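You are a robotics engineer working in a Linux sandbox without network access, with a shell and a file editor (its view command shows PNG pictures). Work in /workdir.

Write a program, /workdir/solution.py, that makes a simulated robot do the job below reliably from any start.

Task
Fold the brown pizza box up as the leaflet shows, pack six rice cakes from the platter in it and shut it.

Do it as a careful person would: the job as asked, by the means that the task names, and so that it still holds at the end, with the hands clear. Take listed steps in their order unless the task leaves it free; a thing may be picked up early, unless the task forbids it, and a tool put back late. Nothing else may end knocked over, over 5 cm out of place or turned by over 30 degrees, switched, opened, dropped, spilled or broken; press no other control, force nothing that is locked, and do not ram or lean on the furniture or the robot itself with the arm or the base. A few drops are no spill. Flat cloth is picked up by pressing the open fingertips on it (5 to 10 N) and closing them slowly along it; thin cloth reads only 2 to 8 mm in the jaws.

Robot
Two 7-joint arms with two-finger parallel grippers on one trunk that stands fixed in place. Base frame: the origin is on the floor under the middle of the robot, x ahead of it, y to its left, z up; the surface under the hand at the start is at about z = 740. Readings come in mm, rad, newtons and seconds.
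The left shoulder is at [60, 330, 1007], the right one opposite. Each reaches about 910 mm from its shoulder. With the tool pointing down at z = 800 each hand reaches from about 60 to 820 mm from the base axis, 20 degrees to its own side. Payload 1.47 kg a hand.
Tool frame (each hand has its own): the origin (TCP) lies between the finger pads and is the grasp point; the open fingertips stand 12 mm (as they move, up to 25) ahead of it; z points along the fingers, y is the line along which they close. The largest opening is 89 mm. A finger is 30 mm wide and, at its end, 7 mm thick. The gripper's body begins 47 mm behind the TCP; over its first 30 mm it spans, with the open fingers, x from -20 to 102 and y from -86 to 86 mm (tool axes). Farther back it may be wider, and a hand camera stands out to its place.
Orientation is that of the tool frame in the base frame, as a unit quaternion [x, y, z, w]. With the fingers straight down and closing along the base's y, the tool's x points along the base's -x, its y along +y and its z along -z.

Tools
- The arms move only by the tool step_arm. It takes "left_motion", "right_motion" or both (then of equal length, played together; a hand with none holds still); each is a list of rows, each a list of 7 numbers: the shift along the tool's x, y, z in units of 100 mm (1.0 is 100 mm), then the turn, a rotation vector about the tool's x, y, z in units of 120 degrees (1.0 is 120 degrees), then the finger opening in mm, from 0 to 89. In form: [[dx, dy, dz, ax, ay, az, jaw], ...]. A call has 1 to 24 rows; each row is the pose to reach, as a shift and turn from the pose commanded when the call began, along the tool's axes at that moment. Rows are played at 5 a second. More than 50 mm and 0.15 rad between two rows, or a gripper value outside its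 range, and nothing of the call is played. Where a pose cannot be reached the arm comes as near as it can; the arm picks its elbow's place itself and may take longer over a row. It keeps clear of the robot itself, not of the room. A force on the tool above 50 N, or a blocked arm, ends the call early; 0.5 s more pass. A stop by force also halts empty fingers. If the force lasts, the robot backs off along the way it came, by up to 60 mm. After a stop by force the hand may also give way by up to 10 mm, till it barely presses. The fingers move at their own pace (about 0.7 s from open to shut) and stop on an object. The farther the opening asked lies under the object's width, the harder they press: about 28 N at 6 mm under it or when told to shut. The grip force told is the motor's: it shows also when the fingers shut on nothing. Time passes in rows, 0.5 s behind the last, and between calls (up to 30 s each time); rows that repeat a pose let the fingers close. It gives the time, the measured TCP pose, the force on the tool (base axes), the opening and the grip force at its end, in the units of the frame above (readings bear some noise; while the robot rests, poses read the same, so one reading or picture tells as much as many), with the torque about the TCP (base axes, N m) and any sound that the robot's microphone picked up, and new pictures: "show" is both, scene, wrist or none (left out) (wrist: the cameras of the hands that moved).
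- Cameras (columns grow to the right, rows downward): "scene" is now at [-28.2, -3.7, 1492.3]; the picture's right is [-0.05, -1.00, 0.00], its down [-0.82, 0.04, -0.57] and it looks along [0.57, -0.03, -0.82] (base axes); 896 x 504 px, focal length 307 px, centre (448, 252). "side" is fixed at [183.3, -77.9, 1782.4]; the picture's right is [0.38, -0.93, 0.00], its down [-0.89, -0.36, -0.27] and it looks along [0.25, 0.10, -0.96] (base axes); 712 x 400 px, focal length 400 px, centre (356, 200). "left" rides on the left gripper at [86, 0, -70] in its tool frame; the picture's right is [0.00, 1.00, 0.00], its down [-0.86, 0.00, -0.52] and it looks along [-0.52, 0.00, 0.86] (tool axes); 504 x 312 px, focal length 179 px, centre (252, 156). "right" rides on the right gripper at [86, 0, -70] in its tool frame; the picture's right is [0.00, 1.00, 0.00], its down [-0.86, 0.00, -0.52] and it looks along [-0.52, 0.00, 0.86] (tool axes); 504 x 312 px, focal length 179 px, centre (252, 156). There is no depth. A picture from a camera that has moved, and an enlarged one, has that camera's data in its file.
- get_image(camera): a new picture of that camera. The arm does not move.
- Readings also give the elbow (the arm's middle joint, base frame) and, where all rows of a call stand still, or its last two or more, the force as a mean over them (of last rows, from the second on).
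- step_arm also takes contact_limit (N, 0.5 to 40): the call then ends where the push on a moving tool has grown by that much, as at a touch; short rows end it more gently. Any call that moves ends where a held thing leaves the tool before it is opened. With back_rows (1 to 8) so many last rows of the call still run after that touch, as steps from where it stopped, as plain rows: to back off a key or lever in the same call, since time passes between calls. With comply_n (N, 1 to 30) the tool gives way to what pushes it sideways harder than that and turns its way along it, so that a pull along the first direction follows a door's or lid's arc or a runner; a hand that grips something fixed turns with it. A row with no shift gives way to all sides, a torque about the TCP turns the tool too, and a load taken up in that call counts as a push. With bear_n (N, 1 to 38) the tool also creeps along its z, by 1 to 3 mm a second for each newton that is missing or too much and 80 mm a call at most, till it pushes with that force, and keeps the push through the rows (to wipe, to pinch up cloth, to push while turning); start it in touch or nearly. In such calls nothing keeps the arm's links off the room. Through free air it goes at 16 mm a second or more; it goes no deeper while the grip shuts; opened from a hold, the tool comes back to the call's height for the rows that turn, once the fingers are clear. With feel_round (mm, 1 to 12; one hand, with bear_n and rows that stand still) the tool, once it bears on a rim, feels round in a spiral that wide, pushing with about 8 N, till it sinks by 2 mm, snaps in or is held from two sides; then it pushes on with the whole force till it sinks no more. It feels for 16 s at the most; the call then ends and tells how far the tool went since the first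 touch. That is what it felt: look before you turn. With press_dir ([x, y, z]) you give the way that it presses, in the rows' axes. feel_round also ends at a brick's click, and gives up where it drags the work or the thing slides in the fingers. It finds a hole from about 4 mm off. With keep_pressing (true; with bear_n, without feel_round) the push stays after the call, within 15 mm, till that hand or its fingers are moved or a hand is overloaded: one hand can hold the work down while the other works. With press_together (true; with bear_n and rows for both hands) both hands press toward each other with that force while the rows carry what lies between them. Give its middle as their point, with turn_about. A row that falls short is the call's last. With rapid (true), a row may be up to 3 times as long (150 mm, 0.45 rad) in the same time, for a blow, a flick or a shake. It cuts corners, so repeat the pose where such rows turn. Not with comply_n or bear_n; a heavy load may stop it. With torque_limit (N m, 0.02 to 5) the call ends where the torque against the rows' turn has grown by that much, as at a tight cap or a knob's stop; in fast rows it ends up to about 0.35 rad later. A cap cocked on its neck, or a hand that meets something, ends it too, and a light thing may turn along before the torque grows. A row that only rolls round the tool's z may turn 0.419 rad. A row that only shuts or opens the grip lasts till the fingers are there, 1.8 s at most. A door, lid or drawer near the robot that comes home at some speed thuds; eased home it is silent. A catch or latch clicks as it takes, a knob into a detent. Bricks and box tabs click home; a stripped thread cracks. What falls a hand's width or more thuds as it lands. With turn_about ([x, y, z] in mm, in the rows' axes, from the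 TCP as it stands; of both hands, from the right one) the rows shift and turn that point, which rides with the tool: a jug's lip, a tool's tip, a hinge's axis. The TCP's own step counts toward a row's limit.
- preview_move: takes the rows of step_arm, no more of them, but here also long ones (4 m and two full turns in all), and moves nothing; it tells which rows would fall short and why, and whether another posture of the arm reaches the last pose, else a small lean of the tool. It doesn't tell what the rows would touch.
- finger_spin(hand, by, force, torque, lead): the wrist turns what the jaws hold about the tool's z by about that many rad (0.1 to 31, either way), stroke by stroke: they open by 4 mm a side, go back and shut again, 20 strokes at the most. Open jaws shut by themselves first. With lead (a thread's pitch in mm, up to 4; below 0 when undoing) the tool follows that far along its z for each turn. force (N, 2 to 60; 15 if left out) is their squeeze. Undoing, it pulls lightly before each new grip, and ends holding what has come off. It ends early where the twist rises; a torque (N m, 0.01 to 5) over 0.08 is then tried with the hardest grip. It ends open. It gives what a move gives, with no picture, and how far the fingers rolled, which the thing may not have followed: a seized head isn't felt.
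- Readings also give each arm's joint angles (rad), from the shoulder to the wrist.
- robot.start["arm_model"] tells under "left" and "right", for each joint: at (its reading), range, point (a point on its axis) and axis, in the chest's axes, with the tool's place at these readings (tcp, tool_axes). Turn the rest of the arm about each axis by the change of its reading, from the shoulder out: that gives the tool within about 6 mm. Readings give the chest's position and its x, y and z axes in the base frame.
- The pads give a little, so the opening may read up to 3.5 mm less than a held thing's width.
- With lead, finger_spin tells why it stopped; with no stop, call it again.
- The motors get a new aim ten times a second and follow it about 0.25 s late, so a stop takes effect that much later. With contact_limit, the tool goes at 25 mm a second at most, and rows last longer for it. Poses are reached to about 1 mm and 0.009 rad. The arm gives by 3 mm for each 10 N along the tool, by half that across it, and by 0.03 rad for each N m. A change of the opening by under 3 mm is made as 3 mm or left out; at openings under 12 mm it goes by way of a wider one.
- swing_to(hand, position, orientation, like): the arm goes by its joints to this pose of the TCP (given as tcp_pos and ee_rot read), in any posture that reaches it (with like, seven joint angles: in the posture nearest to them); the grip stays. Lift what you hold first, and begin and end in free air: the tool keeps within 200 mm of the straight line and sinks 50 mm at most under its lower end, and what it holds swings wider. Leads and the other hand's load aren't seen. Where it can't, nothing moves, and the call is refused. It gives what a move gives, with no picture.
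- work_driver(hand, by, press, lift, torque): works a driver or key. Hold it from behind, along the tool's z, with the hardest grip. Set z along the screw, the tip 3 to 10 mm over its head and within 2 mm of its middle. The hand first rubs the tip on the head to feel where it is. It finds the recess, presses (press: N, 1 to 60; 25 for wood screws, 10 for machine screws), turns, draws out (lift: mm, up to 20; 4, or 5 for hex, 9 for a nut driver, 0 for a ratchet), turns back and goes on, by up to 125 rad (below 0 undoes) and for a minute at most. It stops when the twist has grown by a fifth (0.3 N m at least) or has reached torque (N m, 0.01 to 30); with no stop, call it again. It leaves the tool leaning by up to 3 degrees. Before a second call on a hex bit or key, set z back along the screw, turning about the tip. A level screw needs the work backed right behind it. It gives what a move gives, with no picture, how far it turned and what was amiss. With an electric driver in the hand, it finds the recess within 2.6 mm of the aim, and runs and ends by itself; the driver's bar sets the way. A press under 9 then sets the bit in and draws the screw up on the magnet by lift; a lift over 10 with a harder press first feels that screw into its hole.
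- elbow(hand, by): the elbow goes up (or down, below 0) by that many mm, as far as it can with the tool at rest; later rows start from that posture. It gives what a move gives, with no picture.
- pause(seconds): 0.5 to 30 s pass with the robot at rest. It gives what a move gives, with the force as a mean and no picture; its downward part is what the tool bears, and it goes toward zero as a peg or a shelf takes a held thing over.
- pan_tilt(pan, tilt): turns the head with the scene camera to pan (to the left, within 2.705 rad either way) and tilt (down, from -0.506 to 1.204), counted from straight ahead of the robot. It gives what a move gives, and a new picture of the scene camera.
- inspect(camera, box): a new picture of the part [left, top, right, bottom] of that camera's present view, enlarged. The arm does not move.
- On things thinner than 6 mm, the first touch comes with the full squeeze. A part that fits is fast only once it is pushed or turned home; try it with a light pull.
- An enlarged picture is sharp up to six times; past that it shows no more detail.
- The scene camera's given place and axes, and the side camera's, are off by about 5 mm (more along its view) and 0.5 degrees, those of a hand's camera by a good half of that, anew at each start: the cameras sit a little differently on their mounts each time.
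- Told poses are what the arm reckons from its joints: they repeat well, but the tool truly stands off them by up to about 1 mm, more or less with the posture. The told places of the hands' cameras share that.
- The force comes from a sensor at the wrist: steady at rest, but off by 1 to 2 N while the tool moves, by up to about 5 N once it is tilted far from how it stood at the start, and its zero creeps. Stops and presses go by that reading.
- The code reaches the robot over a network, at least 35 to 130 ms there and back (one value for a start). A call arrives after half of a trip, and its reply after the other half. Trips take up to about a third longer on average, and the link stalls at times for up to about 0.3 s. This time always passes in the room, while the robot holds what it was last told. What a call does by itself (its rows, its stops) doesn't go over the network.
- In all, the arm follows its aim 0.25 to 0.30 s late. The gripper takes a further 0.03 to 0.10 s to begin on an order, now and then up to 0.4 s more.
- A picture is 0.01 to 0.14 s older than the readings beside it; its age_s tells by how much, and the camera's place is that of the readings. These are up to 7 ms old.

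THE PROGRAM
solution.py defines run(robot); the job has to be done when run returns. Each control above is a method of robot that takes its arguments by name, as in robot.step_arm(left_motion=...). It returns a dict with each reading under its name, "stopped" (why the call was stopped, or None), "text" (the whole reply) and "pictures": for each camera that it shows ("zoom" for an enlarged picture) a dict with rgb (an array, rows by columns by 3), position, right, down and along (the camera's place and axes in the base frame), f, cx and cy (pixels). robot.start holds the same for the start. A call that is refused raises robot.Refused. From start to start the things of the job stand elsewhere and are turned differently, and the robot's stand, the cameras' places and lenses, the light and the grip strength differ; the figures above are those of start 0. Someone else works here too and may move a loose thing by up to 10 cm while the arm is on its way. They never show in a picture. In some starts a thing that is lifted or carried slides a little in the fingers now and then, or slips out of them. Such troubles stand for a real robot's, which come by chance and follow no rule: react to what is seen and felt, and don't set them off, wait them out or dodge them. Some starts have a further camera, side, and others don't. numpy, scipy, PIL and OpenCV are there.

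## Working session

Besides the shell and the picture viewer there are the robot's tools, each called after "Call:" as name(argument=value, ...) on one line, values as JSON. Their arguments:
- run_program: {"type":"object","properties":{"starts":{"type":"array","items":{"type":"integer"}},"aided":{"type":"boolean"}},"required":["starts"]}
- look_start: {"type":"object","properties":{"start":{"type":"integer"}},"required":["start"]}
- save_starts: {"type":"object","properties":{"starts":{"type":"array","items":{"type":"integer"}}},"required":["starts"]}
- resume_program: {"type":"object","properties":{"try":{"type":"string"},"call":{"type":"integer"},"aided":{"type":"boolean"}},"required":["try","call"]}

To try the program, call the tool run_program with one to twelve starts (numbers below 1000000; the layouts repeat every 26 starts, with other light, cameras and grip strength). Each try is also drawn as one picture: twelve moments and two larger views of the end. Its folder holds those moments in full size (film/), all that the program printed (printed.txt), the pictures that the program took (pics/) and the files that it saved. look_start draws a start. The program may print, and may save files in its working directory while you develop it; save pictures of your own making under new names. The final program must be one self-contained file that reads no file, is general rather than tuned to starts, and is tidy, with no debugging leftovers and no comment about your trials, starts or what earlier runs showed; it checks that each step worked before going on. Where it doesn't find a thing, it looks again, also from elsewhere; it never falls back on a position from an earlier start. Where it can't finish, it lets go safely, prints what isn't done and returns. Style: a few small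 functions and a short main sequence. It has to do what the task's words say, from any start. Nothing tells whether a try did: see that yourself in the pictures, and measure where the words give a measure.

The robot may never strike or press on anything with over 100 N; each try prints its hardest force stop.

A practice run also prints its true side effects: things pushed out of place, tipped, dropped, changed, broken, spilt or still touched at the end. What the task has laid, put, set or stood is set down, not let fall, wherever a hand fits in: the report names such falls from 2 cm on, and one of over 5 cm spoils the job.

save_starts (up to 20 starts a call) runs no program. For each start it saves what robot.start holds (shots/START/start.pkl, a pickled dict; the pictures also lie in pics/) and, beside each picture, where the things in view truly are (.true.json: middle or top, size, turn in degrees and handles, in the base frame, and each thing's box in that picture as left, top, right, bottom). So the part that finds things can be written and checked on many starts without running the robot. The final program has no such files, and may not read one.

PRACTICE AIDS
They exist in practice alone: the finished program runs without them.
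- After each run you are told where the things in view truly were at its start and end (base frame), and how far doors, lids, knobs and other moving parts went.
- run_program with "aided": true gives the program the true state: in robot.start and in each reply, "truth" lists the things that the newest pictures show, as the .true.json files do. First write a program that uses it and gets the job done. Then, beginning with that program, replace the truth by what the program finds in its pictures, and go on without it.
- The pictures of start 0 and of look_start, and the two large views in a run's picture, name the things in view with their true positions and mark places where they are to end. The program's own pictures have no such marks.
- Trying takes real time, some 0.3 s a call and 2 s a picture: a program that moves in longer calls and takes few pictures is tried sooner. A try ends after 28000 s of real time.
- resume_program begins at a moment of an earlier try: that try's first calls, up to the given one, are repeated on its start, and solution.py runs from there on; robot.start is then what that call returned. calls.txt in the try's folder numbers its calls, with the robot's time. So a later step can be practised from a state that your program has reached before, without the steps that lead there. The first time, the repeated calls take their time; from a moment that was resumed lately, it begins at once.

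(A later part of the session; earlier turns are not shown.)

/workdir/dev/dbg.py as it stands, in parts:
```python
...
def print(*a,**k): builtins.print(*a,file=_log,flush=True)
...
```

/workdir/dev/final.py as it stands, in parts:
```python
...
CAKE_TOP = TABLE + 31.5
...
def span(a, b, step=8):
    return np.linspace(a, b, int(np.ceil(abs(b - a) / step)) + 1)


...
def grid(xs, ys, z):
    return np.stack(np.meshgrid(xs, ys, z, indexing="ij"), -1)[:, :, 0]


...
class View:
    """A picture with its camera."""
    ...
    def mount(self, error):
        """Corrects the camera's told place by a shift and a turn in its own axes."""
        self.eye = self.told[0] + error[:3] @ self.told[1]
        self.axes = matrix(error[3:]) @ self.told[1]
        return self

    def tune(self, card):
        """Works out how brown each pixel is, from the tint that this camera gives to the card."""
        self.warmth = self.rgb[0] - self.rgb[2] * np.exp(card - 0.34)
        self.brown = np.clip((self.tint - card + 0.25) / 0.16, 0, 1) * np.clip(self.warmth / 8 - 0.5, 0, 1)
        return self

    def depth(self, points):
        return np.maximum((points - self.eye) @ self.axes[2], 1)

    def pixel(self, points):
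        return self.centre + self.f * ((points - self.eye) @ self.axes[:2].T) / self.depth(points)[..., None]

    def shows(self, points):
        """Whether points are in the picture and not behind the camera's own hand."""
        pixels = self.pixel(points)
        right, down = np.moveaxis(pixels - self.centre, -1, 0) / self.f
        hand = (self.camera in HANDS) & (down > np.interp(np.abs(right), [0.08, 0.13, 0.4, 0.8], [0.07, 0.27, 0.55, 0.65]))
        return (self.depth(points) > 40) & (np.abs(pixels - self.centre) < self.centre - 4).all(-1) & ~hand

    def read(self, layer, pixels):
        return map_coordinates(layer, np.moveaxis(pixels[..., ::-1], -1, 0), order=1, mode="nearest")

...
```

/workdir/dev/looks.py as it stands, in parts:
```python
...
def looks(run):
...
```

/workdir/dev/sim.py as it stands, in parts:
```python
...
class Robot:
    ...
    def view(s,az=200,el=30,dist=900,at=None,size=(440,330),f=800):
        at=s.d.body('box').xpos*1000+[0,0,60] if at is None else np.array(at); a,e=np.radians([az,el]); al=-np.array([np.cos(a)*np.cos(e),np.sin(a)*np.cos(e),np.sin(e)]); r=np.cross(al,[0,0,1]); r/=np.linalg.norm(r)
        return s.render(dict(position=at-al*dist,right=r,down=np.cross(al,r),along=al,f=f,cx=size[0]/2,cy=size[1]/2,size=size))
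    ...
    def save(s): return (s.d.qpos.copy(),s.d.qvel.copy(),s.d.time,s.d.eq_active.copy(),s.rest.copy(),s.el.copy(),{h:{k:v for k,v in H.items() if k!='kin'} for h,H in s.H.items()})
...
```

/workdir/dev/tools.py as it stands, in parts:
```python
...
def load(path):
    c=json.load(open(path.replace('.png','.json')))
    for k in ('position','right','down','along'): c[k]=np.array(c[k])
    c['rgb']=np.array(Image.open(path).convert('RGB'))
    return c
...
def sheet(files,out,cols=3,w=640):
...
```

```bash
cd /workdir; cat dev/dbg2.py; cat pr.sh; cat dev/mk.sh; ls runs | tail -30; ls runs/026_start121 | head -20; ls runs/026_start121/pics | wc -l
```

```text
# ================================================================ development only
import builtins, json, traceback, time as _time
np.set_printoptions(precision=1, suppress=True, linewidth=200)
LOCAL = globals().get('LOCAL')
_log = None if LOCAL else open('log.txt', 'w')
def log(*a): builtins.print(*a, file=_log, flush=True)
def keep(name, **d):
    if not LOCAL:
        with open(name, 'a') as f: f.write(json.dumps(d, default=lambda o: o.tolist() if hasattr(o, 'tolist') else list(o)) + '\n')
NAMES = {'left side': 'near_wall', 'right side': 'far_wall', 'left front ear': 'near_front_ear', 'right front ear': 'far_front_ear', 'left back ear': 'near_back_ear', 'right back ear': 'far_back_ear', 'front wall': 'front_wall', 'wall top': 'wall_top', 'inner wall': 'inner_wall', 'back wall': 'back_wall', 'lid': 'lid', 'lid flap': 'flap', 'left lid wing': 'near_wing', 'right lid wing': 'far_wing'}
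def short(k): return ''.join(w[0] for w in k.split('_')).upper().replace('NW', 'N' + k[-4:]).replace('FW', 'F' + k[-4:] if k[1] == 'a' else 'FW') if '_' in k else k
def extra(r): return [l[:200] for l in r['text'].split('\n') if l and not l.startswith(('time_s', 'left_', 'right_', 'chest', 'head', 'left joints', 'right joints', 'stopped', 'stops so far'))] or ''
def truth(r):
    d = {}
    for t in r.get('truth') or []:
        if t['name'] == 'brown pizza box': d.update(x=t['centre'][0], y=t['centre'][1] - 91.5 * (1 - np.cos(np.radians(t['tilt']))), yaw=t['yaw'], floor=t['tilt'])
        elif t['name'].startswith('brown') and 'now' in t: d[NAMES[t['name'][16:]]] = t['now']
    return d
def fmt(d): return ' '.join(f'{short(k)}={v:.0f}' if k != 'yaw' else f'yaw={v:.1f}' for k, v in d.items() if abs(v) > 1.5 or k == 'yaw')
class Spy:
    def __init__(s, robot): s.r, s.n, s.t, s.seen, s.shots, s.start, s.Refused, s.cakes = robot, 0, 0, {}, [], robot.start, robot.Refused, []
    def __getattr__(s, name):
        def call(**kw):
            s.n += 1
            try: r = getattr(s.r, name)(**kw)
            except s.Refused as e: log('   REFUSED', s.n, name, str(e)[:200]); raise
            s.t = r.get('time_s', s.t)
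            if name == 'get_image':
                s.seen.update(truth(r)); s.shots.append(dict(cam=kw['camera'], call=s.n, position=[float(x) for x in r['pictures'][kw['camera']]['position']]))
                s.cakes = [t for t in r.get('truth') or [] if t['name'] == 'rice cake']
            elif r['stopped'] or extra(r) and name != 'swing_to': log(f'   #{s.n} t={s.t}', str(r['stopped'])[:110], extra(r))
            if name == 'step_arm':
                keep('moves.jsonl', n=s.n, t=s.t, rows={k[0]: len(v) for k, v in kw.items() if k.endswith('motion')}, stopped=r['stopped'], **{k: v for k, v in r.items() if k.startswith(('left_', 'right_'))})
            return r
        return call
SPY, _shares = None, []
def wrap(name):
    def deco(f):
        old = globals()[name]; globals()[name] = lambda *a, **k: f(old, *a, **k)
    return deco
@wrap('fit')
def _(old, *a):
    r = old(*a); _shares.append(r[1]); return r
@wrap('look')
def _(old, rig, box, **angles):
    prior = dict(box); SPY.seen, SPY.shots = {}, []; _shares.clear(); t0 = _time.process_time()
    try: old(rig, box, **angles)
    finally:
        T = SPY.seen
        log(f'  look #{SPY.n} t={SPY.t} cpu={_time.process_time() - t0:.1f}', fmt({k: box[k] for k in ('x', 'y', 'yaw', *angles)}), 'sh', np.array2string(np.array(_shares[-1]), precision=2), 'SEARCHED' * (len(_shares) > 1 + bool(angles)),
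            *(['| err', np.array([box[k] - T[k] for k in ('x', 'y', 'yaw')])] if 'x' in T else []), *(['| true', fmt({k: v for k, v in T.items() if k in angles or abs(v - box[k]) > 7 and k in PANELS})] if T else []))
        keep('looks.jsonl', n=SPY.n, t=SPY.t, prior=prior, angles=angles, found=dict(box), shots=SPY.shots, truth=T, tints=rig.tints, mounts=rig.mounts, shares=_shares[-1])
        k = next(iter(angles), None)
        if k in T and abs(T[k] - box[k]) > 9 and globals().get('OVERRIDE'):
            log('  OVERRIDE', k); box.update({k: T[k] for k in angles if k in T})
@wrap('find_cakes')
def _(old, views, *a):
    r = old(views, *a); T = [vec(*t['centre'][:2], t['yaw']) for t in SPY.cakes]
    def err(c):
        t = min(T, key=lambda t: apart(t, c)); return f'({c[0]-t[0]:.1f},{c[1]-t[1]:.1f},{(c[2]-t[2]+45)%90-45:.0f})'
    log(f'    cakes #{SPY.n}', len(r), ' '.join(f'{c[0]:.0f},{c[1]:.0f}' + (err(c) if T else f',{c[2]:.0f}') for c in r)); return r
@wrap('grip_gently')
def _(old, rig):
    r = old(rig); log('    grip', r, rig.aim['right'].jaw, rig.pose('right').jaw, rig.grip('right')); return r
@wrap('set_down')
def _(old, rig, pose):
    g = rig.grip('right'); r = old(rig, pose); log('    set', r, g); return r
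@wrap('bear')
def _(old, rig, hand, *a):
    f = rig.force(hand); old(rig, hand, *a); log('    bear', hand, rig.force(hand) - f)
@wrap('let_go')
def _(old, rig, box):
    log('  LET GO', traceback.format_exc(limit=-4)[-500:].replace('\n', ' ')); old(rig, box)
@wrap('bring')
def _(old, rig, box, shove, **place):
    log('    bring', fmt(place)); old(rig, box, shove, **place)
@wrap('tuck_flap')
def _(old, rig, box):
    go = rig.go
    def spy(hand, *way, **k):
        if hand == 'right' and k.get('step') == 7:
            rig.holding.add('left')
            with suppress(Trouble): look(rig, box.but(back_wall=90, lid=71))
        r = go(hand, *way, **k); log('    tuck', hand, rig.force('left'), rig.force('right')); return r
    rig.go = spy
    try: old(rig, box)
    finally: del rig.go
def _step(i, name, step):
    def f(rig, box):
        log(f'== {i} {name} #{SPY.n} t={SPY.t}')
        state = dict(i=i, n=SPY.n, box=dict(box), aim={h: (a.p.tolist(), a.R.as_quat().tolist(), float(a.jaw)) for h, a in rig.aim.items()}, **{k: v for k, v in vars(rig).items() if k not in ('robot', 'last', 'aim')})
        keep('states.jsonl', **state)
        if LOCAL: SPY.r.keep(i, state)
        if i > globals().get('LAST', 99): raise SystemExit
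        ok = step(rig, box)
        if i == 0: log('  ', fmt(box), 'edge', rig.edge, 'sh', np.array2string(np.array(_shares[-1]), precision=2), 'true', fmt(SPY.seen))
        if not ok: log('  FAILED CHECK', name)
        return ok
    return f
STEPS = {name: _step(i, name, step) for i, (name, step) in enumerate(STEPS.items())}
@wrap('run')
def _(old, robot):
    global SPY, STEPS, Rig, Box
    SPY = Spy(robot); S = globals().get('STATE')
    try:
        if S:
            SPY.n = S['n']; rig, box = Rig(SPY), Box(S['box'])
            rig.aim = {h: Pose(vec(*p), Rotation.from_quat(q), j) for h, (p, q, j) in S['aim'].items()}
            for k, v in S.items():
                if k in vars(rig) and k != 'aim': setattr(rig, k, v)
            rig.holding, rig.mounts, rig.platter, rig.packed = set(S['holding']), {k: vec(*v) for k, v in S['mounts'].items()}, [vec(*c) for c in S['platter']], [tuple(p) for p in S['packed']]
            for name in list(STEPS)[S['i']:]:
                if not attempt(rig, box, STEPS[name]): let_go(rig, box); log('GAVE UP', name); break
        else: old(SPY)
    except SystemExit: pass
    except Exception: log(traceback.format_exc()); raise
    log('END', SPY.t, 'calls', SPY.n)
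#!/bin/bash
d=$(ls -d /workdir/runs/$1*|head -1)
grep -v "None \['stops so far[^']*'\]$" $d/log.txt | sed 's/cpu=[0-9.]* //; s/  */ /g' | cut -c1-${2:-200}
#!/bin/bash
cd /workdir/dev; cat p1_model.py <(echo) p2_see.py <(echo) p3_rig.py <(echo) p4_steps.py | cat -s > /dev/null; cat p1_model.py p2_see.py p3_rig.py p4_steps.py > final.py
if [ "$1" = dbg ]; then cat final.py dbg2.py > ../solution.py; elif [ "$1" = final ]; then cp final.py ../solution.py; fi; wc -l final.py
024_start2
024_start24
024_start25
024_start4
024_start6
024_start7
025_start0
025_start10
025_start12
025_start14
025_start28
025_start37
025_start42
025_start43
025_start51
025_start7
025_start8
025_start9
026_start104
026_start105
026_start106
026_start107
026_start108
026_start111
026_start113
026_start115
026_start120
026_start121
026_start129
026_start130
calls.txt
film
film.png
log.txt
looks.jsonl
moves.jsonl
pics
printed.txt
solution.py
states.jsonl
330
```

```bash
cd /workdir; ./pr.sh 026_start121 200 | head -150
```

```text
== 0 find the box and the cakes #0 t=0
 cakes #8 6 475,-216(0.1,1.9,-1) 550,-289(0.1,2.9,-1) 550,-216(0.1,1.9,-0) 624,-289(-0.9,2.9,-1) 624,-216(-0.9,1.9,-0) 473,-293(-1.9,-1.1,7)
 x=551 y=67 yaw=-0.3 edge 350.7626099483555 sh [0.87 0.85 1. 0.97 0.94 0.96] true x=550 y=66 yaw=0.0
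== 1 bring the blank to the table's edge #8 t=11.4
 bring x=399 yaw=0.0
 look #16 t=24.7 x=400 y=66 yaw=-0.4 sh [0.94 0.94 0.71] | err [ 0.3 -0.2 -0.4] | true 
== 2 start the far side wall #16 t=24.7
 bear left [-6. 2.4 19.9]
 look #29 t=47.0 x=414 y=65 yaw=1.3 Fwall=13 sh [0.9 0.93 0.71] | err [ 0.5 -0.5 -0.7] | true 
== 3 fold the near side wall #29 t=47.0
 bear left [-6.5 1.1 27. ]
 look #34 t=54.9 x=415 y=65 yaw=1.3 sh [0.75 0.5 ] | err [ 0.6 -0.5 -0.7] | true 
 look #42 t=77.3 x=416 y=65 yaw=1.5 Nwall=87 NFE=-13 NBE=-11 sh [0.77 0.57] | err [ 0.5 -0.3 -0.5] | true Nwall=86 NBE=-12 NFE=-12
== 4 fold the far side wall #42 t=77.3
 bear right [-6.4 -5.3 27. ]
 look #48 t=88.9 x=414 y=66 yaw=1.3 sh [0.83 0.62] | err [ 0.4 -0.2 -0.7] | true 
 look #56 t=110.8 x=415 y=66 yaw=1.4 Fwall=86 FFE=-12 FBE=-13 sh [0.8 0.61] | err [-0. 0.1 -0.6] | true Fwall=86 FFE=-12
== 5 fold the far back ear #56 t=110.8
 look #61 t=125.9 x=417 y=67 yaw=1.6 FBE=88 sh [0.79 0.58] | err [ 1.7 1.2 -0.4] | true FBE=91
== 6 fold the near back ear #61 t=125.9
 look #66 t=138.4 x=416 y=67 yaw=1.6 NBE=89 sh [0.73 0.42] | err [ 0.2 1. -0.4] | true NBE=89
== 7 fold the far front ear #66 t=138.4
 bear left [-2.1 0.5 20.4]
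 look #71 t=148.9 x=415 y=65 yaw=1.3 sh [0.78 0.51] | err [1.1 0. 0.3] | true 
 look #76 t=159.8 x=416 y=65 yaw=1.4 FFE=91 sh [0.91 0.47] | err [1.8 0.2 0.4] | true FFE=90
== 8 fold the near front ear #76 t=159.8
 look #81 t=173.1 x=416 y=65 yaw=1.4 NFE=92 sh [0.75 0.36] | err [1.3 0.5 0.4] | true NFE=92
== 9 raise the front wall #81 t=173.1
 bring x=396 yaw=0.0
 look #90 t=191.6 x=396 y=65 yaw=-0.3 sh [0.93 0.93 0.78] | err [ 0.4 0.1 -0.3] | true 
 bear left [ 0. -1.2 18.8]
 look #94 t=196.1 x=397 y=65 yaw=-0.2 sh [0.76 0.55] | err [ 0.6 0.3 -0.2] | true 
 look #101 t=207.5 x=401 y=67 yaw=2.2 FW=44 sh [0.78 0.56] | err [1. 0.7 0.2] | true FW=43
== 10 crease the front wall's top #101 t=207.5
 look #107 t=222.3 x=402 y=67 yaw=2.3 WT=45 FW=38 sh [0.88 0.46] | err [1.5 1.3 0.3] | true WT=45 FW=38
== 11 roll the inner wall in #107 t=222.3
 #116 t=245.5 None ['heard: click, click']
 look #123 t=251.8 x=400 y=68 yaw=2.1 FW=91 WT=82 IW=97 sh [0.95 0.99 0.8 ] | err [0.3 0.3 0.1] | true WT=81 FW=90 IW=98
== 12 seat its tabs #123 t=251.8
== 13 raise the back wall and the lid #123 t=251.8
 bring x=393 y=-30 yaw=2.0
 look #130 t=264.0 x=393 y=-28 yaw=1.7 sh [0.89 0.94 0.6 ] | err [-0.1 0.8 -0.3] | true 
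 bear right [-2.8 -2.3 25.2]
 look #135 t=269.6 x=393 y=-28 yaw=1.7 sh [0.81 0.47] | err [-0.3 0.8 -0.3] | true 
 look #142 t=284.8 x=393 y=-28 yaw=1.7 BW=27 sh [0.69 0.6 ] | err [-1.2 0.2 -0.3] | true BW=28
== 14 start the far wing #142 t=284.8
 look #149 t=300.7 x=392 y=-28 yaw=1.7 Fwing=42 sh [0.69 0.63] | err [-1.8 0.4 -0.3] | true 
== 15 fold the far wing #149 t=300.7
 bear right [-1. -6.9 21.9]
 look #155 t=310.6 x=392 y=-28 yaw=1.4 sh [0.64 0.37] | err [-1.5 0.4 -0.6] | true BW=23
 look #162 t=324.6 x=391 y=-28 yaw=1.3 Fwing=93 sh [0.63 0.37] | err [-2.1 0.1 -0.7] | true Fwing=92 BW=23
== 16 fold the near wing #162 t=324.6
 look #170 t=342.5 x=392 y=-28 yaw=1.4 Nwing=89 sh [0.64 0.43] | err [-1.4 0.4 -0.6] | true Nwing=93 BW=23
== 17 fold the flap #170 t=342.5
 look #178 t=358.5 x=392 y=-27 yaw=1.4 flap=58 sh [0.59 0.45] | err [-1.2 1.1 -0.6] | true flap=55 BW=23
== 18 pack six rice cakes #178 t=358.5
 look #184 t=369.5 x=393 y=-27 yaw=1.7 sh [0.86 0.92 0.74] | err [-1.2 1.5 -0.3] | true 
 bring x=451 yaw=0.0
 look #191 t=379.6 x=452 y=-25 yaw=0.1 sh [0.82 0.94 0.98] | err [0.2 1.8 0.1] | true 
 cakes #194 7 371,-378(-103.6,-86.3,21) 473,-290(-1.6,1.7,-0) 474,-216(-0.6,1.7,-1) 549,-290(-0.6,1.7,1) 549,-216(-0.6,1.7,-0) 624,-291(-0.6,0.7,0) 625,-216(0.4,1.7,-1)
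 cakes #196 0 
 cakes #200 7 372,-377(-102.6,-85.3,22) 474,-290(-0.6,1.7,-1) 474,-216(-0.6,1.7,-2) 549,-290(-0.6,1.7,1) 549,-216(-0.6,1.7,-0) 625,-290(0.4,1.7,0) 625,-216(0.4,1.7,-1)
 cakes #202 0 
 cakes #206 7 372,-377(-102.6,-85.3,22) 474,-290(-0.6,1.7,-0) 474,-216(-0.6,1.7,-2) 549,-290(-0.6,1.7,1) 549,-216(-0.6,1.7,0) 624,-290(-0.6,1.7,0) 625,-216(0.4,1.7,-1)
 cakes #208 0 
 cakes #212 7 372,-378(-102.6,-86.3,21) 474,-290(-0.6,1.7,-1) 474,-216(-0.6,1.7,-2) 549,-290(-0.6,1.7,0) 549,-216(-0.6,1.7,-0) 624,-290(-0.6,1.7,-0) 625,-216(0.4,1.7,-1)
 cakes #214 0 
 cakes #218 7 373,-377(-101.6,-85.3,22) 474,-290(-0.6,1.7,-0) 474,-215(-0.6,2.7,-2) 549,-290(-0.6,1.7,1) 550,-216(0.4,1.7,-1) 625,-290(0.4,1.7,0) 625,-216(0.4,1.7,-1)
 cakes #220 0 
 cakes #224 7 372,-377(-102.6,-85.3,22) 474,-290(-0.6,1.7,0) 474,-215(-0.6,2.7,-2) 549,-290(-0.6,1.7,1) 549,-216(-0.6,1.7,-0) 624,-290(-0.6,1.7,-0) 625,-216(0.4,1.7,-1)
 cakes #226 0 
 cakes #230 7 372,-378(-102.6,-86.3,20) 474,-290(-0.6,1.7,-1) 474,-216(-0.6,1.7,-2) 549,-290(-0.6,1.7,0) 549,-216(-0.6,1.7,-0) 624,-291(-0.6,0.7,-1) 625,-216(0.4,1.7,-2)
 cakes #232 0 
 cakes #236 7 372,-378(-102.6,-86.3,22) 474,-290(-0.6,1.7,-0) 474,-216(-0.6,1.7,-2) 549,-290(-0.6,1.7,1) 549,-216(-0.6,1.7,-0) 624,-290(-0.6,1.7,-0) 624,-216(-0.6,1.7,-0)
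 cakes #238 0 
 cakes #242 7 373,-377(-101.6,-85.3,22) 474,-290(-0.6,1.7,-1) 474,-216(-0.6,1.7,-2) 549,-290(-0.6,1.7,1) 549,-216(-0.6,1.7,-0) 624,-290(-0.6,1.7,0) 625,-216(0.4,1.7,-1)
 cakes #244 0 
 look #249 t=437.2 x=452 y=-25 yaw=0.0 sh [0.84 0.93 0.97] | err [0. 1.9 0. ] | true 
 cakes #251 2 474,-217(-1.0,0.9,-2) 550,-217(0.0,0.9,2)
 FAILED CHECK pack six rice cakes
== 18 pack six rice cakes #251 t=437.2
 bring x=451 yaw=0.0
 cakes #254 7 372,-377(-102.6,-85.3,23) 474,-290(-0.6,1.7,-0) 474,-216(-0.6,1.7,-2) 549,-290(-0.6,1.7,1) 550,-216(0.4,1.7,-1) 625,-290(0.4,1.7,1) 625,-216(0.4,1.7,-1)
 cakes #256 0 
 cakes #260 7 372,-378(-102.6,-86.3,21) 474,-290(-0.6,1.7,-0) 474,-216(-0.6,1.7,-2) 549,-290(-0.6,1.7,0) 549,-216(-0.6,1.7,-0) 624,-290(-0.6,1.7,-0) 625,-216(0.4,1.7,-1)
 cakes #262 0 
 cakes #266 7 373,-377(-101.6,-85.3,21) 474,-290(-0.6,1.7,0) 474,-216(-0.6,1.7,-2) 549,-290(-0.6,1.7,1) 550,-216(0.4,1.7,-0) 625,-290(0.4,1.7,0) 625,-216(0.4,1.7,-1)
 cakes #268 0 
 cakes #272 7 372,-378(-102.6,-86.3,20) 474,-290(-0.6,1.7,-1) 474,-216(-0.6,1.7,-1) 549,-290(-0.6,1.7,1) 550,-216(0.4,1.7,-1) 625,-291(0.4,0.7,0) 625,-217(0.4,0.7,-1)
 cakes #274 0 
 cakes #278 7 372,-377(-102.6,-85.3,22) 474,-290(-0.6,1.7,-0) 474,-216(-0.6,1.7,-2) 549,-290(-0.6,1.7,1) 549,-216(-0.6,1.7,-0) 625,-290(0.4,1.7,1) 625,-216(0.4,1.7,-1)
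 cakes #280 0 
 cakes #284 7 372,-378(-102.6,-86.3,21) 474,-290(-0.6,1.7,-1) 474,-215(-0.6,2.7,-2) 549,-290(-0.6,1.7,1) 549,-216(-0.6,1.7,-0) 625,-290(0.4,1.7,0) 625,-216(0.4,1.7,-1)
 cakes #286 0 
 cakes #290 7 372,-378(-102.6,-86.3,20) 474,-290(-0.6,1.7,-1) 474,-216(-0.6,1.7,-2) 549,-290(-0.6,1.7,1) 550,-216(0.4,1.7,0) 625,-290(0.4,1.7,-0) 625,-216(0.4,1.7,-1)
 cakes #292 0 
 cakes #296 7 372,-378(-102.6,-86.3,21) 474,-290(-0.6,1.7,-1) 474,-215(-0.6,2.7,-2) 549,-290(-0.6,1.7,1) 550,-216(0.4,1.7,-0) 625,-290(0.4,1.7,0) 625,-216(0.4,1.7,-2)
 cakes #298 0 
 cakes #302 7 372,-378(-102.6,-86.3,22) 474,-290(-0.6,1.7,-1) 474,-216(-0.6,1.7,-1) 549,-291(-0.6,0.7,0) 549,-216(-0.6,1.7,-1) 624,-291(-0.6,0.7,0) 625,-217(0.4,0.7,-1)
 cakes #304 0 
 look #309 t=492.4 x=452 y=-25 yaw=0.1 sh [0.83 0.92 0.97] | err [0.1 2. 0.1] | true 
 cakes #311 2 474,-217(-0.9,1.0,-2) 549,-217(-0.9,1.0,2)
 FAILED CHECK pack six rice cakes
== 18 pack six rice cakes #311 t=492.4
 bring x=451 yaw=0.0
 cakes #314 7 373,-377(-101.6,-85.3,22) 474,-290(-0.6,1.7,-0) 474,-216(-0.6,1.7,-2) 549,-290(-0.6,1.7,1) 549,-216(-0.6,1.7,-1) 624,-290(-0.6,1.7,1) 625,-216(0.4,1.7,-1)
 cakes #316 0 
 cakes #320 7 373,-377(-101.6,-85.3,22) 474,-290(-0.6,1.7,-0) 474,-216(-0.6,1.7,-2) 549,-290(-0.6,1.7,1) 549,-216(-0.6,1.7,-0) 625,-291(0.4,0.7,0) 625,-216(0.4,1.7,-1)
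 cakes #322 0 
 cakes #326 7 371,-378(-103.6,-86.3,21) 473,-290(-1.6,1.7,-1) 474,-216(-0.6,1.7,-2) 549,-290(-0.6,1.7,0) 549,-216(-0.6,1.7,-0) 624,-290(-0.6,1.7,-0) 625,-216(0.4,1.7,-1)
 cakes #328 0 
 cakes #332 7 372,-378(-102.6,-86.3,20) 474,-290(-0.6,1.7,-0) 474,-216(-0.6,1.7,-2) 549,-290(-0.6,1.7,1) 550,-216(0.4,1.7,-0) 625,-290(0.4,1.7,-0) 625,-216(0.4,1.7,-1)
 cakes #334 0 
 cakes #338 7 371,-378(-103.6,-86.3,20) 474,-290(-0.6,1.7,-1) 474,-216(-0.6,1.7,-2) 549,-290(-0.6,1.7,1) 550,-216(0.4,1.7,-0) 625,-290(0.4,1.7,0) 625,-216(0.4,1.7,-2)
 cakes #340 0 
 cakes #344 7 372,-378(-102.6,-86.3,22) 474,-290(-0.6,1.7,-0) 474,-215(-0.6,2.7,-2) 549,-290(-0.6,1.7,1) 550,-216(0.4,1.7,-0) 625,-290(0.4,1.7,0) 625,-216(0.4,1.7,-1)
 cakes #346 0 
 cakes #350 7 372,-378(-102.6,-86.3,21) 473,-290(-1.6,1.7,1) 474,-215(-0.6,2.7,-2) 549,-290(-0.6,1.7,1) 549,-216(-0.6,1.7,-0) 624,-290(-0.6,1.7,-0) 624,-216(-0.6,1.7,-1)
 cakes #352 0 
 cakes #356 7 373,-377(-101.6,-85.3,22) 474,-290(-0.6,1.7,-0) 474,-215(-0.6,2.7,-2) 549,-290(-0.6,1.7,1) 549,-216(-0.6,1.7,-1) 625,-290(0.4,1.7,0) 625,-216(0.4,1.7,-1)
 cakes #358 0 
 cakes #362 7 373,-378(-101.6,-86.3,22) 474,-290(-0.6,1.7,-0) 474,-215(-0.6,2.7,-2) 549,-290(-0.6,1.7,0) 550,-216(0.4,1.7,-0) 625,-290(0.4,1.7,-0) 625,-216(0.4,1.7,-2)
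 cakes #364 0 
 look #369 t=548.5 x=452 y=-25 yaw=0.0 sh [0.82 0.94 0.96] | err [0.3 2.2 0. ] | true 
 cakes #371 2 474,-217(-0.7,1.2,-2) 550,-217(0.3,1.2,1)
 FAILED CHECK pack six rice cakes
 LET GO NoneType: None 
END 555.3 calls 375
```

```bash
cd /workdir; ls runs/026_start121/pics | sed -n 1,30p; ls runs/026_start121/pics | grep -n "19[2-6]_"; cat dev/looks.py | head -60; cat dev/ev7.py | head -50
```

```text
000_left.json
000_left.png
000_right.json
000_right.png
000_scene.json
000_scene.png
000_side.json
000_side.png
001_left.json
001_left.png
002_right.json
002_right.png
003_scene.json
003_scene.png
007_left.json
007_left.png
008_right.json
008_right.png
009_scene.json
009_scene.png
017_left.json
017_left.png
018_right.json
018_right.png
019_scene.json
019_scene.png
034_left.json
034_left.png
035_right.json
035_right.png
import json,glob,os,numpy as np
from tools import *
def looks(run):
    d=glob.glob(f'/workdir/runs/{run}')[0]; L=[json.loads(l) for l in open(d+'/looks.jsonl')]
    fs=sorted(f for f in glob.glob(d+'/pics/*.png') if not os.path.basename(f).startswith('000')); J=[(f,json.load(open(f[:-3]+'json'))) for f in fs]; i=0
    for l in L:
        for s in l['shots']:
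            while not (J[i][0].endswith(s['cam']+'.png') and np.allclose(J[i][1]['position'],s['position'],atol=.2)): i+=1
            s['file']=J[i][0]; i+=1
    return L
from pv import *
def feats(view,middle):
    points = np.stack(np.meshgrid(middle[0] + span(-280, 280, 1), middle[1] + span(-280, 280, 1), CAKE_TOP, indexing="ij"), -1)[:, :, 0]
    pixels, radius = view.pixel(points), np.hypot(*np.mgrid[-27:28, -27:28])
    def ring(layer, inner, outer):
        band = (radius >= inner) & (radius < outer)
        return cv2.filter2D(view.read(layer, pixels), -1, band / band.sum())
    st = ring(view.red, 7.5, 11) - ring(view.red, 12, 16)
    pk=(st > 0.07) & (st == cv2.dilate(st, np.ones((31, 31))))&view.shows(points)
    F=[st,ring(view.brown,14,18),ring(view.light,14,18)-np.percentile(view.light,90),ring(view.red,14,18),ring(view.tint,14,18)-R.card[view.camera],ring(view.red,0,10)-ring(view.red,14,19)]
    return [(points[i,j,:2],[f[i,j] for f in F]) for i,j in np.argwhere(pk[27:-27,27:-27])+27]
P={};N=[]
for n in RUNS:
    R=Run(n); R.calibrate()
    for l in R.L:
        if l['tag'] not in('before','== 18 pack','== 0 survey'): continue
        T=np.array([t['centre'] for t in l['things'] if t['name']=='rice cake'])
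        if not len(T) or (l['tag']=='== 18 pack' and n<'025'): continue
        for c in CAMERAS:
            for p,f in feats(R.view(c,l['files'][c]),[l['true']['x'],l['true']['y']-150]):
                d=np.hypot(*(T[:,:2]-p).T).min()
                if d<10: P.setdefault((l['tag'],c),[]).append(f)
                elif d>25: N.append(f)
for k,v in P.items(): v=np.array(v); print(k,len(v),'\n   min',v.min(0),'\n   p10',np.percentile(v,10,0),'\n   max',v.max(0))
N=np.array(N); print(len(N)); print(N[N[:,5].argsort()[::-1]][:14]); M=N[(N[:,2]>-.8)]; print(M[M[:,5].argsort()[::-1]][:10])
```

```bash
cd /workdir; sed -n 1,12p runs/026_start121/calls.txt; sed -n 190,198p runs/026_start121/calls.txt; ls runs/026_start121/pics | sed -n 130,175p | tr '\n' ' '; cat dev/tools.py; cat runs/026_start121/pics/007_left.json
```

```text
1 0.1 s get_image
2 0.2 s get_image
3 0.2 s get_image
4 7.8 s swing_to
5 11.4 s swing_to
6 11.4 s get_image
7 11.5 s get_image
8 11.6 s get_image
9 16.5 s step_arm
10 18.4 s step_arm
11 19.5 s step_arm
12 22.5 s step_arm
190 379.7 s get_image
191 379.8 s get_image
192 383.0 s step_arm
193 383.1 s get_image
194 383.1 s get_image
195 386.0 s step_arm
196 386.1 s get_image
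197 388.1 s step_arm
198 389.7 s step_arm
211_right.png 212_scene.json 212_scene.png 217_left.json 217_left.png 218_right.json 218_right.png 219_scene.json 219_scene.png 221_right.json 221_right.png 222_scene.json 222_scene.png 224_right.json 224_right.png 227_right.json 227_right.png 228_scene.json 228_scene.png 230_right.json 230_right.png 233_right.json 233_right.png 234_scene.json 234_scene.png 236_right.json 236_right.png 239_right.json 239_right.png 240_scene.json 240_scene.png 242_right.json 242_right.png 245_right.json 245_right.png 246_scene.json 246_scene.png 248_right.json 248_right.png 251_right.json 251_right.png 252_scene.json 252_scene.png 254_right.json 254_right.png 257_right.json import numpy as np, json, cv2
from PIL import Image
def load(path):
    c=json.load(open(path.replace('.png','.json')))
    for k in ('position','right','down','along'): c[k]=np.array(c[k])
    c['rgb']=np.array(Image.open(path).convert('RGB'))
    return c
def proj(c,P):
    d=np.asarray(P,float)-c['position']; z=d@c['along']
    return np.stack([c['cx']+c['f']*(d@c['right'])/z,c['cy']+c['f']*(d@c['down'])/z],-1)
def back(c,uv,z):
    uv=np.asarray(uv,float)
    d=c['along']+((uv[...,0:1]-c['cx'])*c['right']+(uv[...,1:2]-c['cy'])*c['down'])/c['f']
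    return c['position']+d*((z-c['position'][2])/d[...,2:3])
def top(c,x0,x1,y0,y1,z,s=2):
    xs=x1-(np.arange(int((x1-x0)*s))+.5)/s; ys=y1-(np.arange(int((y1-y0)*s))+.5)/s
    Xg,Yg=np.meshgrid(xs,ys,indexing='ij')
    uv=proj(c,np.stack([Xg,Yg,np.full_like(Xg,z)],-1)).astype(np.float32)-0.5
    return cv2.remap(c['rgb'],uv[...,0],uv[...,1],cv2.INTER_CUBIC)
import glob,os,sys
def sheet(files,out,cols=3,w=640):
    ims=[Image.open(f).convert('RGB') for f in files]
    ims=[im.resize((w,int(im.height*w/im.width))) for im in ims]
    h=max(im.height for im in ims); rows=(len(ims)+cols-1)//cols
    W=np.zeros((rows*h,cols*w,3),np.uint8)
    for i,(im,f) in enumerate(zip(ims,files)):
        a=np.array(im); cv2.putText(a,os.path.basename(f)[:-4],(4,16),0,.55,(255,255,0),2)
        W[(i//cols)*h:(i//cols)*h+a.shape[0],(i%cols)*w:(i%cols+1)*w]=a
    Image.fromarray(W).save(out)
def lastrun(): return sorted(glob.glob('/workdir/runs/*'))[-1]
{"position": [611.7, 274.2, 1022.9], "right": [-0.0593, -0.9514, 0.3023], "down": [-0.9828, 0.1085, 0.149], "along": [-0.1746, -0.2883, -0.9415], "f": 179.3, "cx": 252.0, "cy": 156.0, "age_s": 0.024}
```

```bash
cd /workdir/dev; python -c "
from tools import *
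d='/workdir/runs/026_start121/pics/'
sheet([d+'221_right.png',d+'222_scene.png',d+'224_right.png',d+'009_scene.png'],'/workdir/my/s.png',2,800)"
```

```text
(no output)
```

View /workdir/my/s.png

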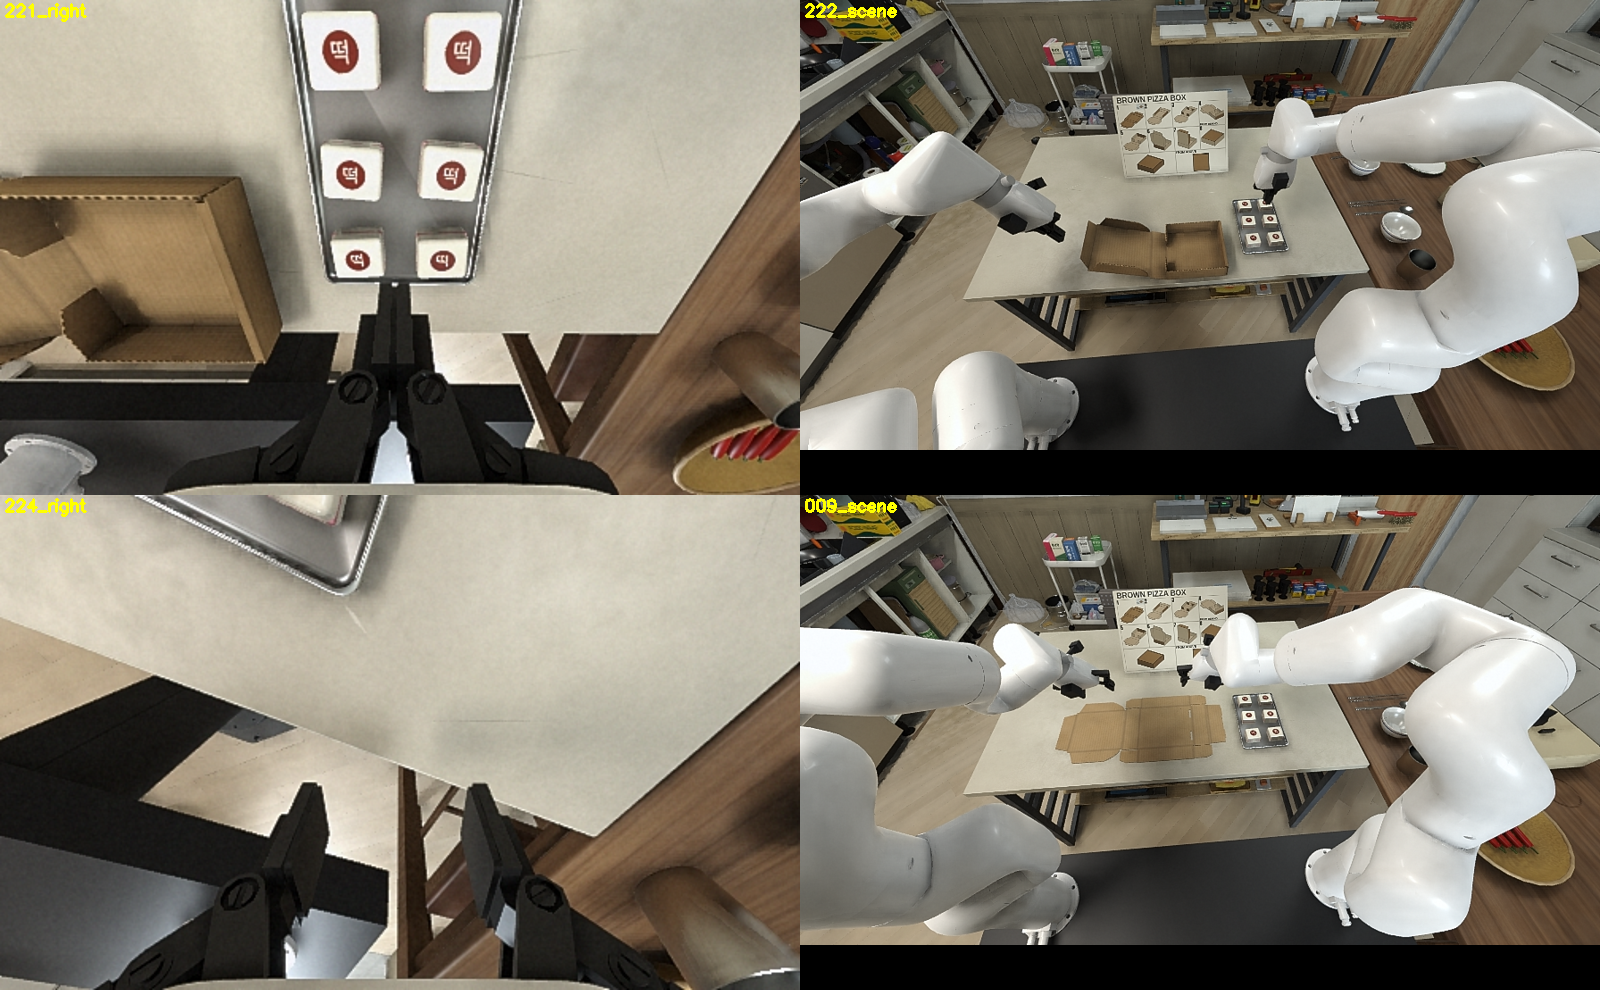

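```bash
cd /workdir/dev; cat > ev8.py <<'E'
import sys,glob,json,os,pickle
from final import *
from tools import load
out=[]
def feats(view,middle):
    points = grid(middle[0] + span(-260, 260, 1), middle[1] + span(-300, 300, 1), CAKE_TOP)
    pixels, radius = view.pixel(points), np.hypot(*np.mgrid[-27:28, -27:28])
    L={k:view.read(getattr(view,k),pixels).astype(np.float32) for k in ('red','brown','light')}
    def ring(k, inner, outer):
        band = (radius >= inner) & (radius < outer)
        return cv2.filter2D(L[k], -1, band / band.sum())
    st = ring('red', 0, 11) - ring('red', 12, 17)
    white = (ring('brown', 14, 18) < 0.35) & (ring('light', 14, 18) > np.percentile(view.light, 90) - 0.55)
    pk=(st > 0.09) & (st == cv2.dilate(st, np.ones((31, 31))))
    B={k:cv2.GaussianBlur(v,(0,0),1.5) for k,v in L.items()}
    res=[]
    top=np.stack([view.read(c,pixels) for c in view.rgb],-1)
    for i,j in np.argwhere(pk[27:-27,27:-27])+27:
        w=np.s_[i-27:i+28,j-27:j+28]
        res.append(dict(p=points[i,j,:2],st=st[i,j],white=white[i,j],shows=bool(view.shows(points[i,j])),L={k:v[w].astype(np.float16) for k,v in L.items()},p90=np.percentile(view.light,90),img=np.clip(top[w]-8,0,255).astype(np.uint8),size=view.depth(points[i,j])/view.f))
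    return res
for d in sorted(glob.glob('/workdir/runs/026_*')):
    l=json.loads(open(d+'/looks.jsonl').readline()); S=[json.loads(x) for x in open(d+'/states.jsonl')]
    pl=np.median(np.array(S[1]['platter'])[:,:2],0)
    fs=sorted(glob.glob(d+'/pics/*.png')); fs=[f for f in fs if 'side' not in f and not os.path.basename(f).startswith('000')]
    late=[f for f in fs if int(os.path.basename(f).split('_')[0])>205 and 'left' not in f][:40]
    for f in fs[:6]+late:
        cam=os.path.basename(f)[:-4].split('_')[1]; pic=load(f)
        v=View(cam,pic).mount(np.array(l['mounts'][cam])).tune(l['tints'][cam])
        for r in feats(v,pl+[-40,80]): r.update(f=f,cam=cam); out.append(r)
    print(d,len(out),flush=True)
pickle.dump(out,open('/tmp/cakes.pkl','wb'))
E
time python ev8.py
```

```text
/workdir/runs/026_start104 291
/workdir/runs/026_start105 540
/workdir/runs/026_start106 799
/workdir/runs/026_start107 1061
/workdir/runs/026_start108 1319
/workdir/runs/026_start111 1627
/workdir/runs/026_start113 1708
/workdir/runs/026_start115 1993
/workdir/runs/026_start120 2284
/workdir/runs/026_start121 2569
/workdir/runs/026_start129 2845
/workdir/runs/026_start130 3136
real	2m2.723s
user	1m57.450s
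sys	0m4.673s
```

```bash
cd /workdir/dev; cat > ev9.py <<'E'
import pickle,numpy as np,cv2
from PIL import Image
D=pickle.load(open('/tmp/cakes.pkl','rb'))
r=np.hypot(*np.mgrid[-27:28,-27:28]); a=np.arctan2(*np.mgrid[-27:28,-27:28])
sec=((a+np.pi)/(2*np.pi)*8).astype(int)%8
def S(L,lo,hi): return np.array([L[(r>=lo)&(r<hi)&(sec==k)].astype(float).mean() for k in range(8)])
for d in D:
    L=d['L']; red_in,red_out=S(L['red'],5,11),S(L['red'],14,18); li,lo=S(L['light'],5,11),S(L['light'],14,18)
    d['f1']=(red_in-red_out).min(); d['f2']=lo.min()-d['p90']; d['f3']=(lo-li).min(); d['old']=d['st']>.12 and d['white']
O=sorted([d for d in D if d['old']],key=lambda d:d['f1'])
print(len(D),len(O),np.percentile([d['f1'] for d in O],[1,5,10,20,50]))
def sheet(O,name):
    W=np.zeros((8*125,16*110,3),np.uint8)
    for k,d in enumerate(O[:128]):
        y,x=k//16*125,k%16*110; W[y:y+100,x:x+100]=cv2.resize(d['img'],(100,100))
        cv2.putText(W,f"{d['cam'][0]} {d['f1']:.2f} {d['f2']:.1f}",(x,y+111),0,.38,(255,255,0),1);cv2.putText(W,f"{d['f3']:.2f} {d['st']:.2f} {d['size']:.1f}",(x,y+123),0,.38,(255,255,0),1)
    Image.fromarray(W).save(name)
sheet(O[:384:3],'/workdir/my/s.png')
N=sorted([d for d in D if not d['old']],key=lambda d:-d['f1']); sheet(N,'/workdir/my/s2.png')
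E
python ev9.py
```

```text
3136 2170 [0.00578761 0.09344313 0.11412063 0.13466423 0.18904105]
```

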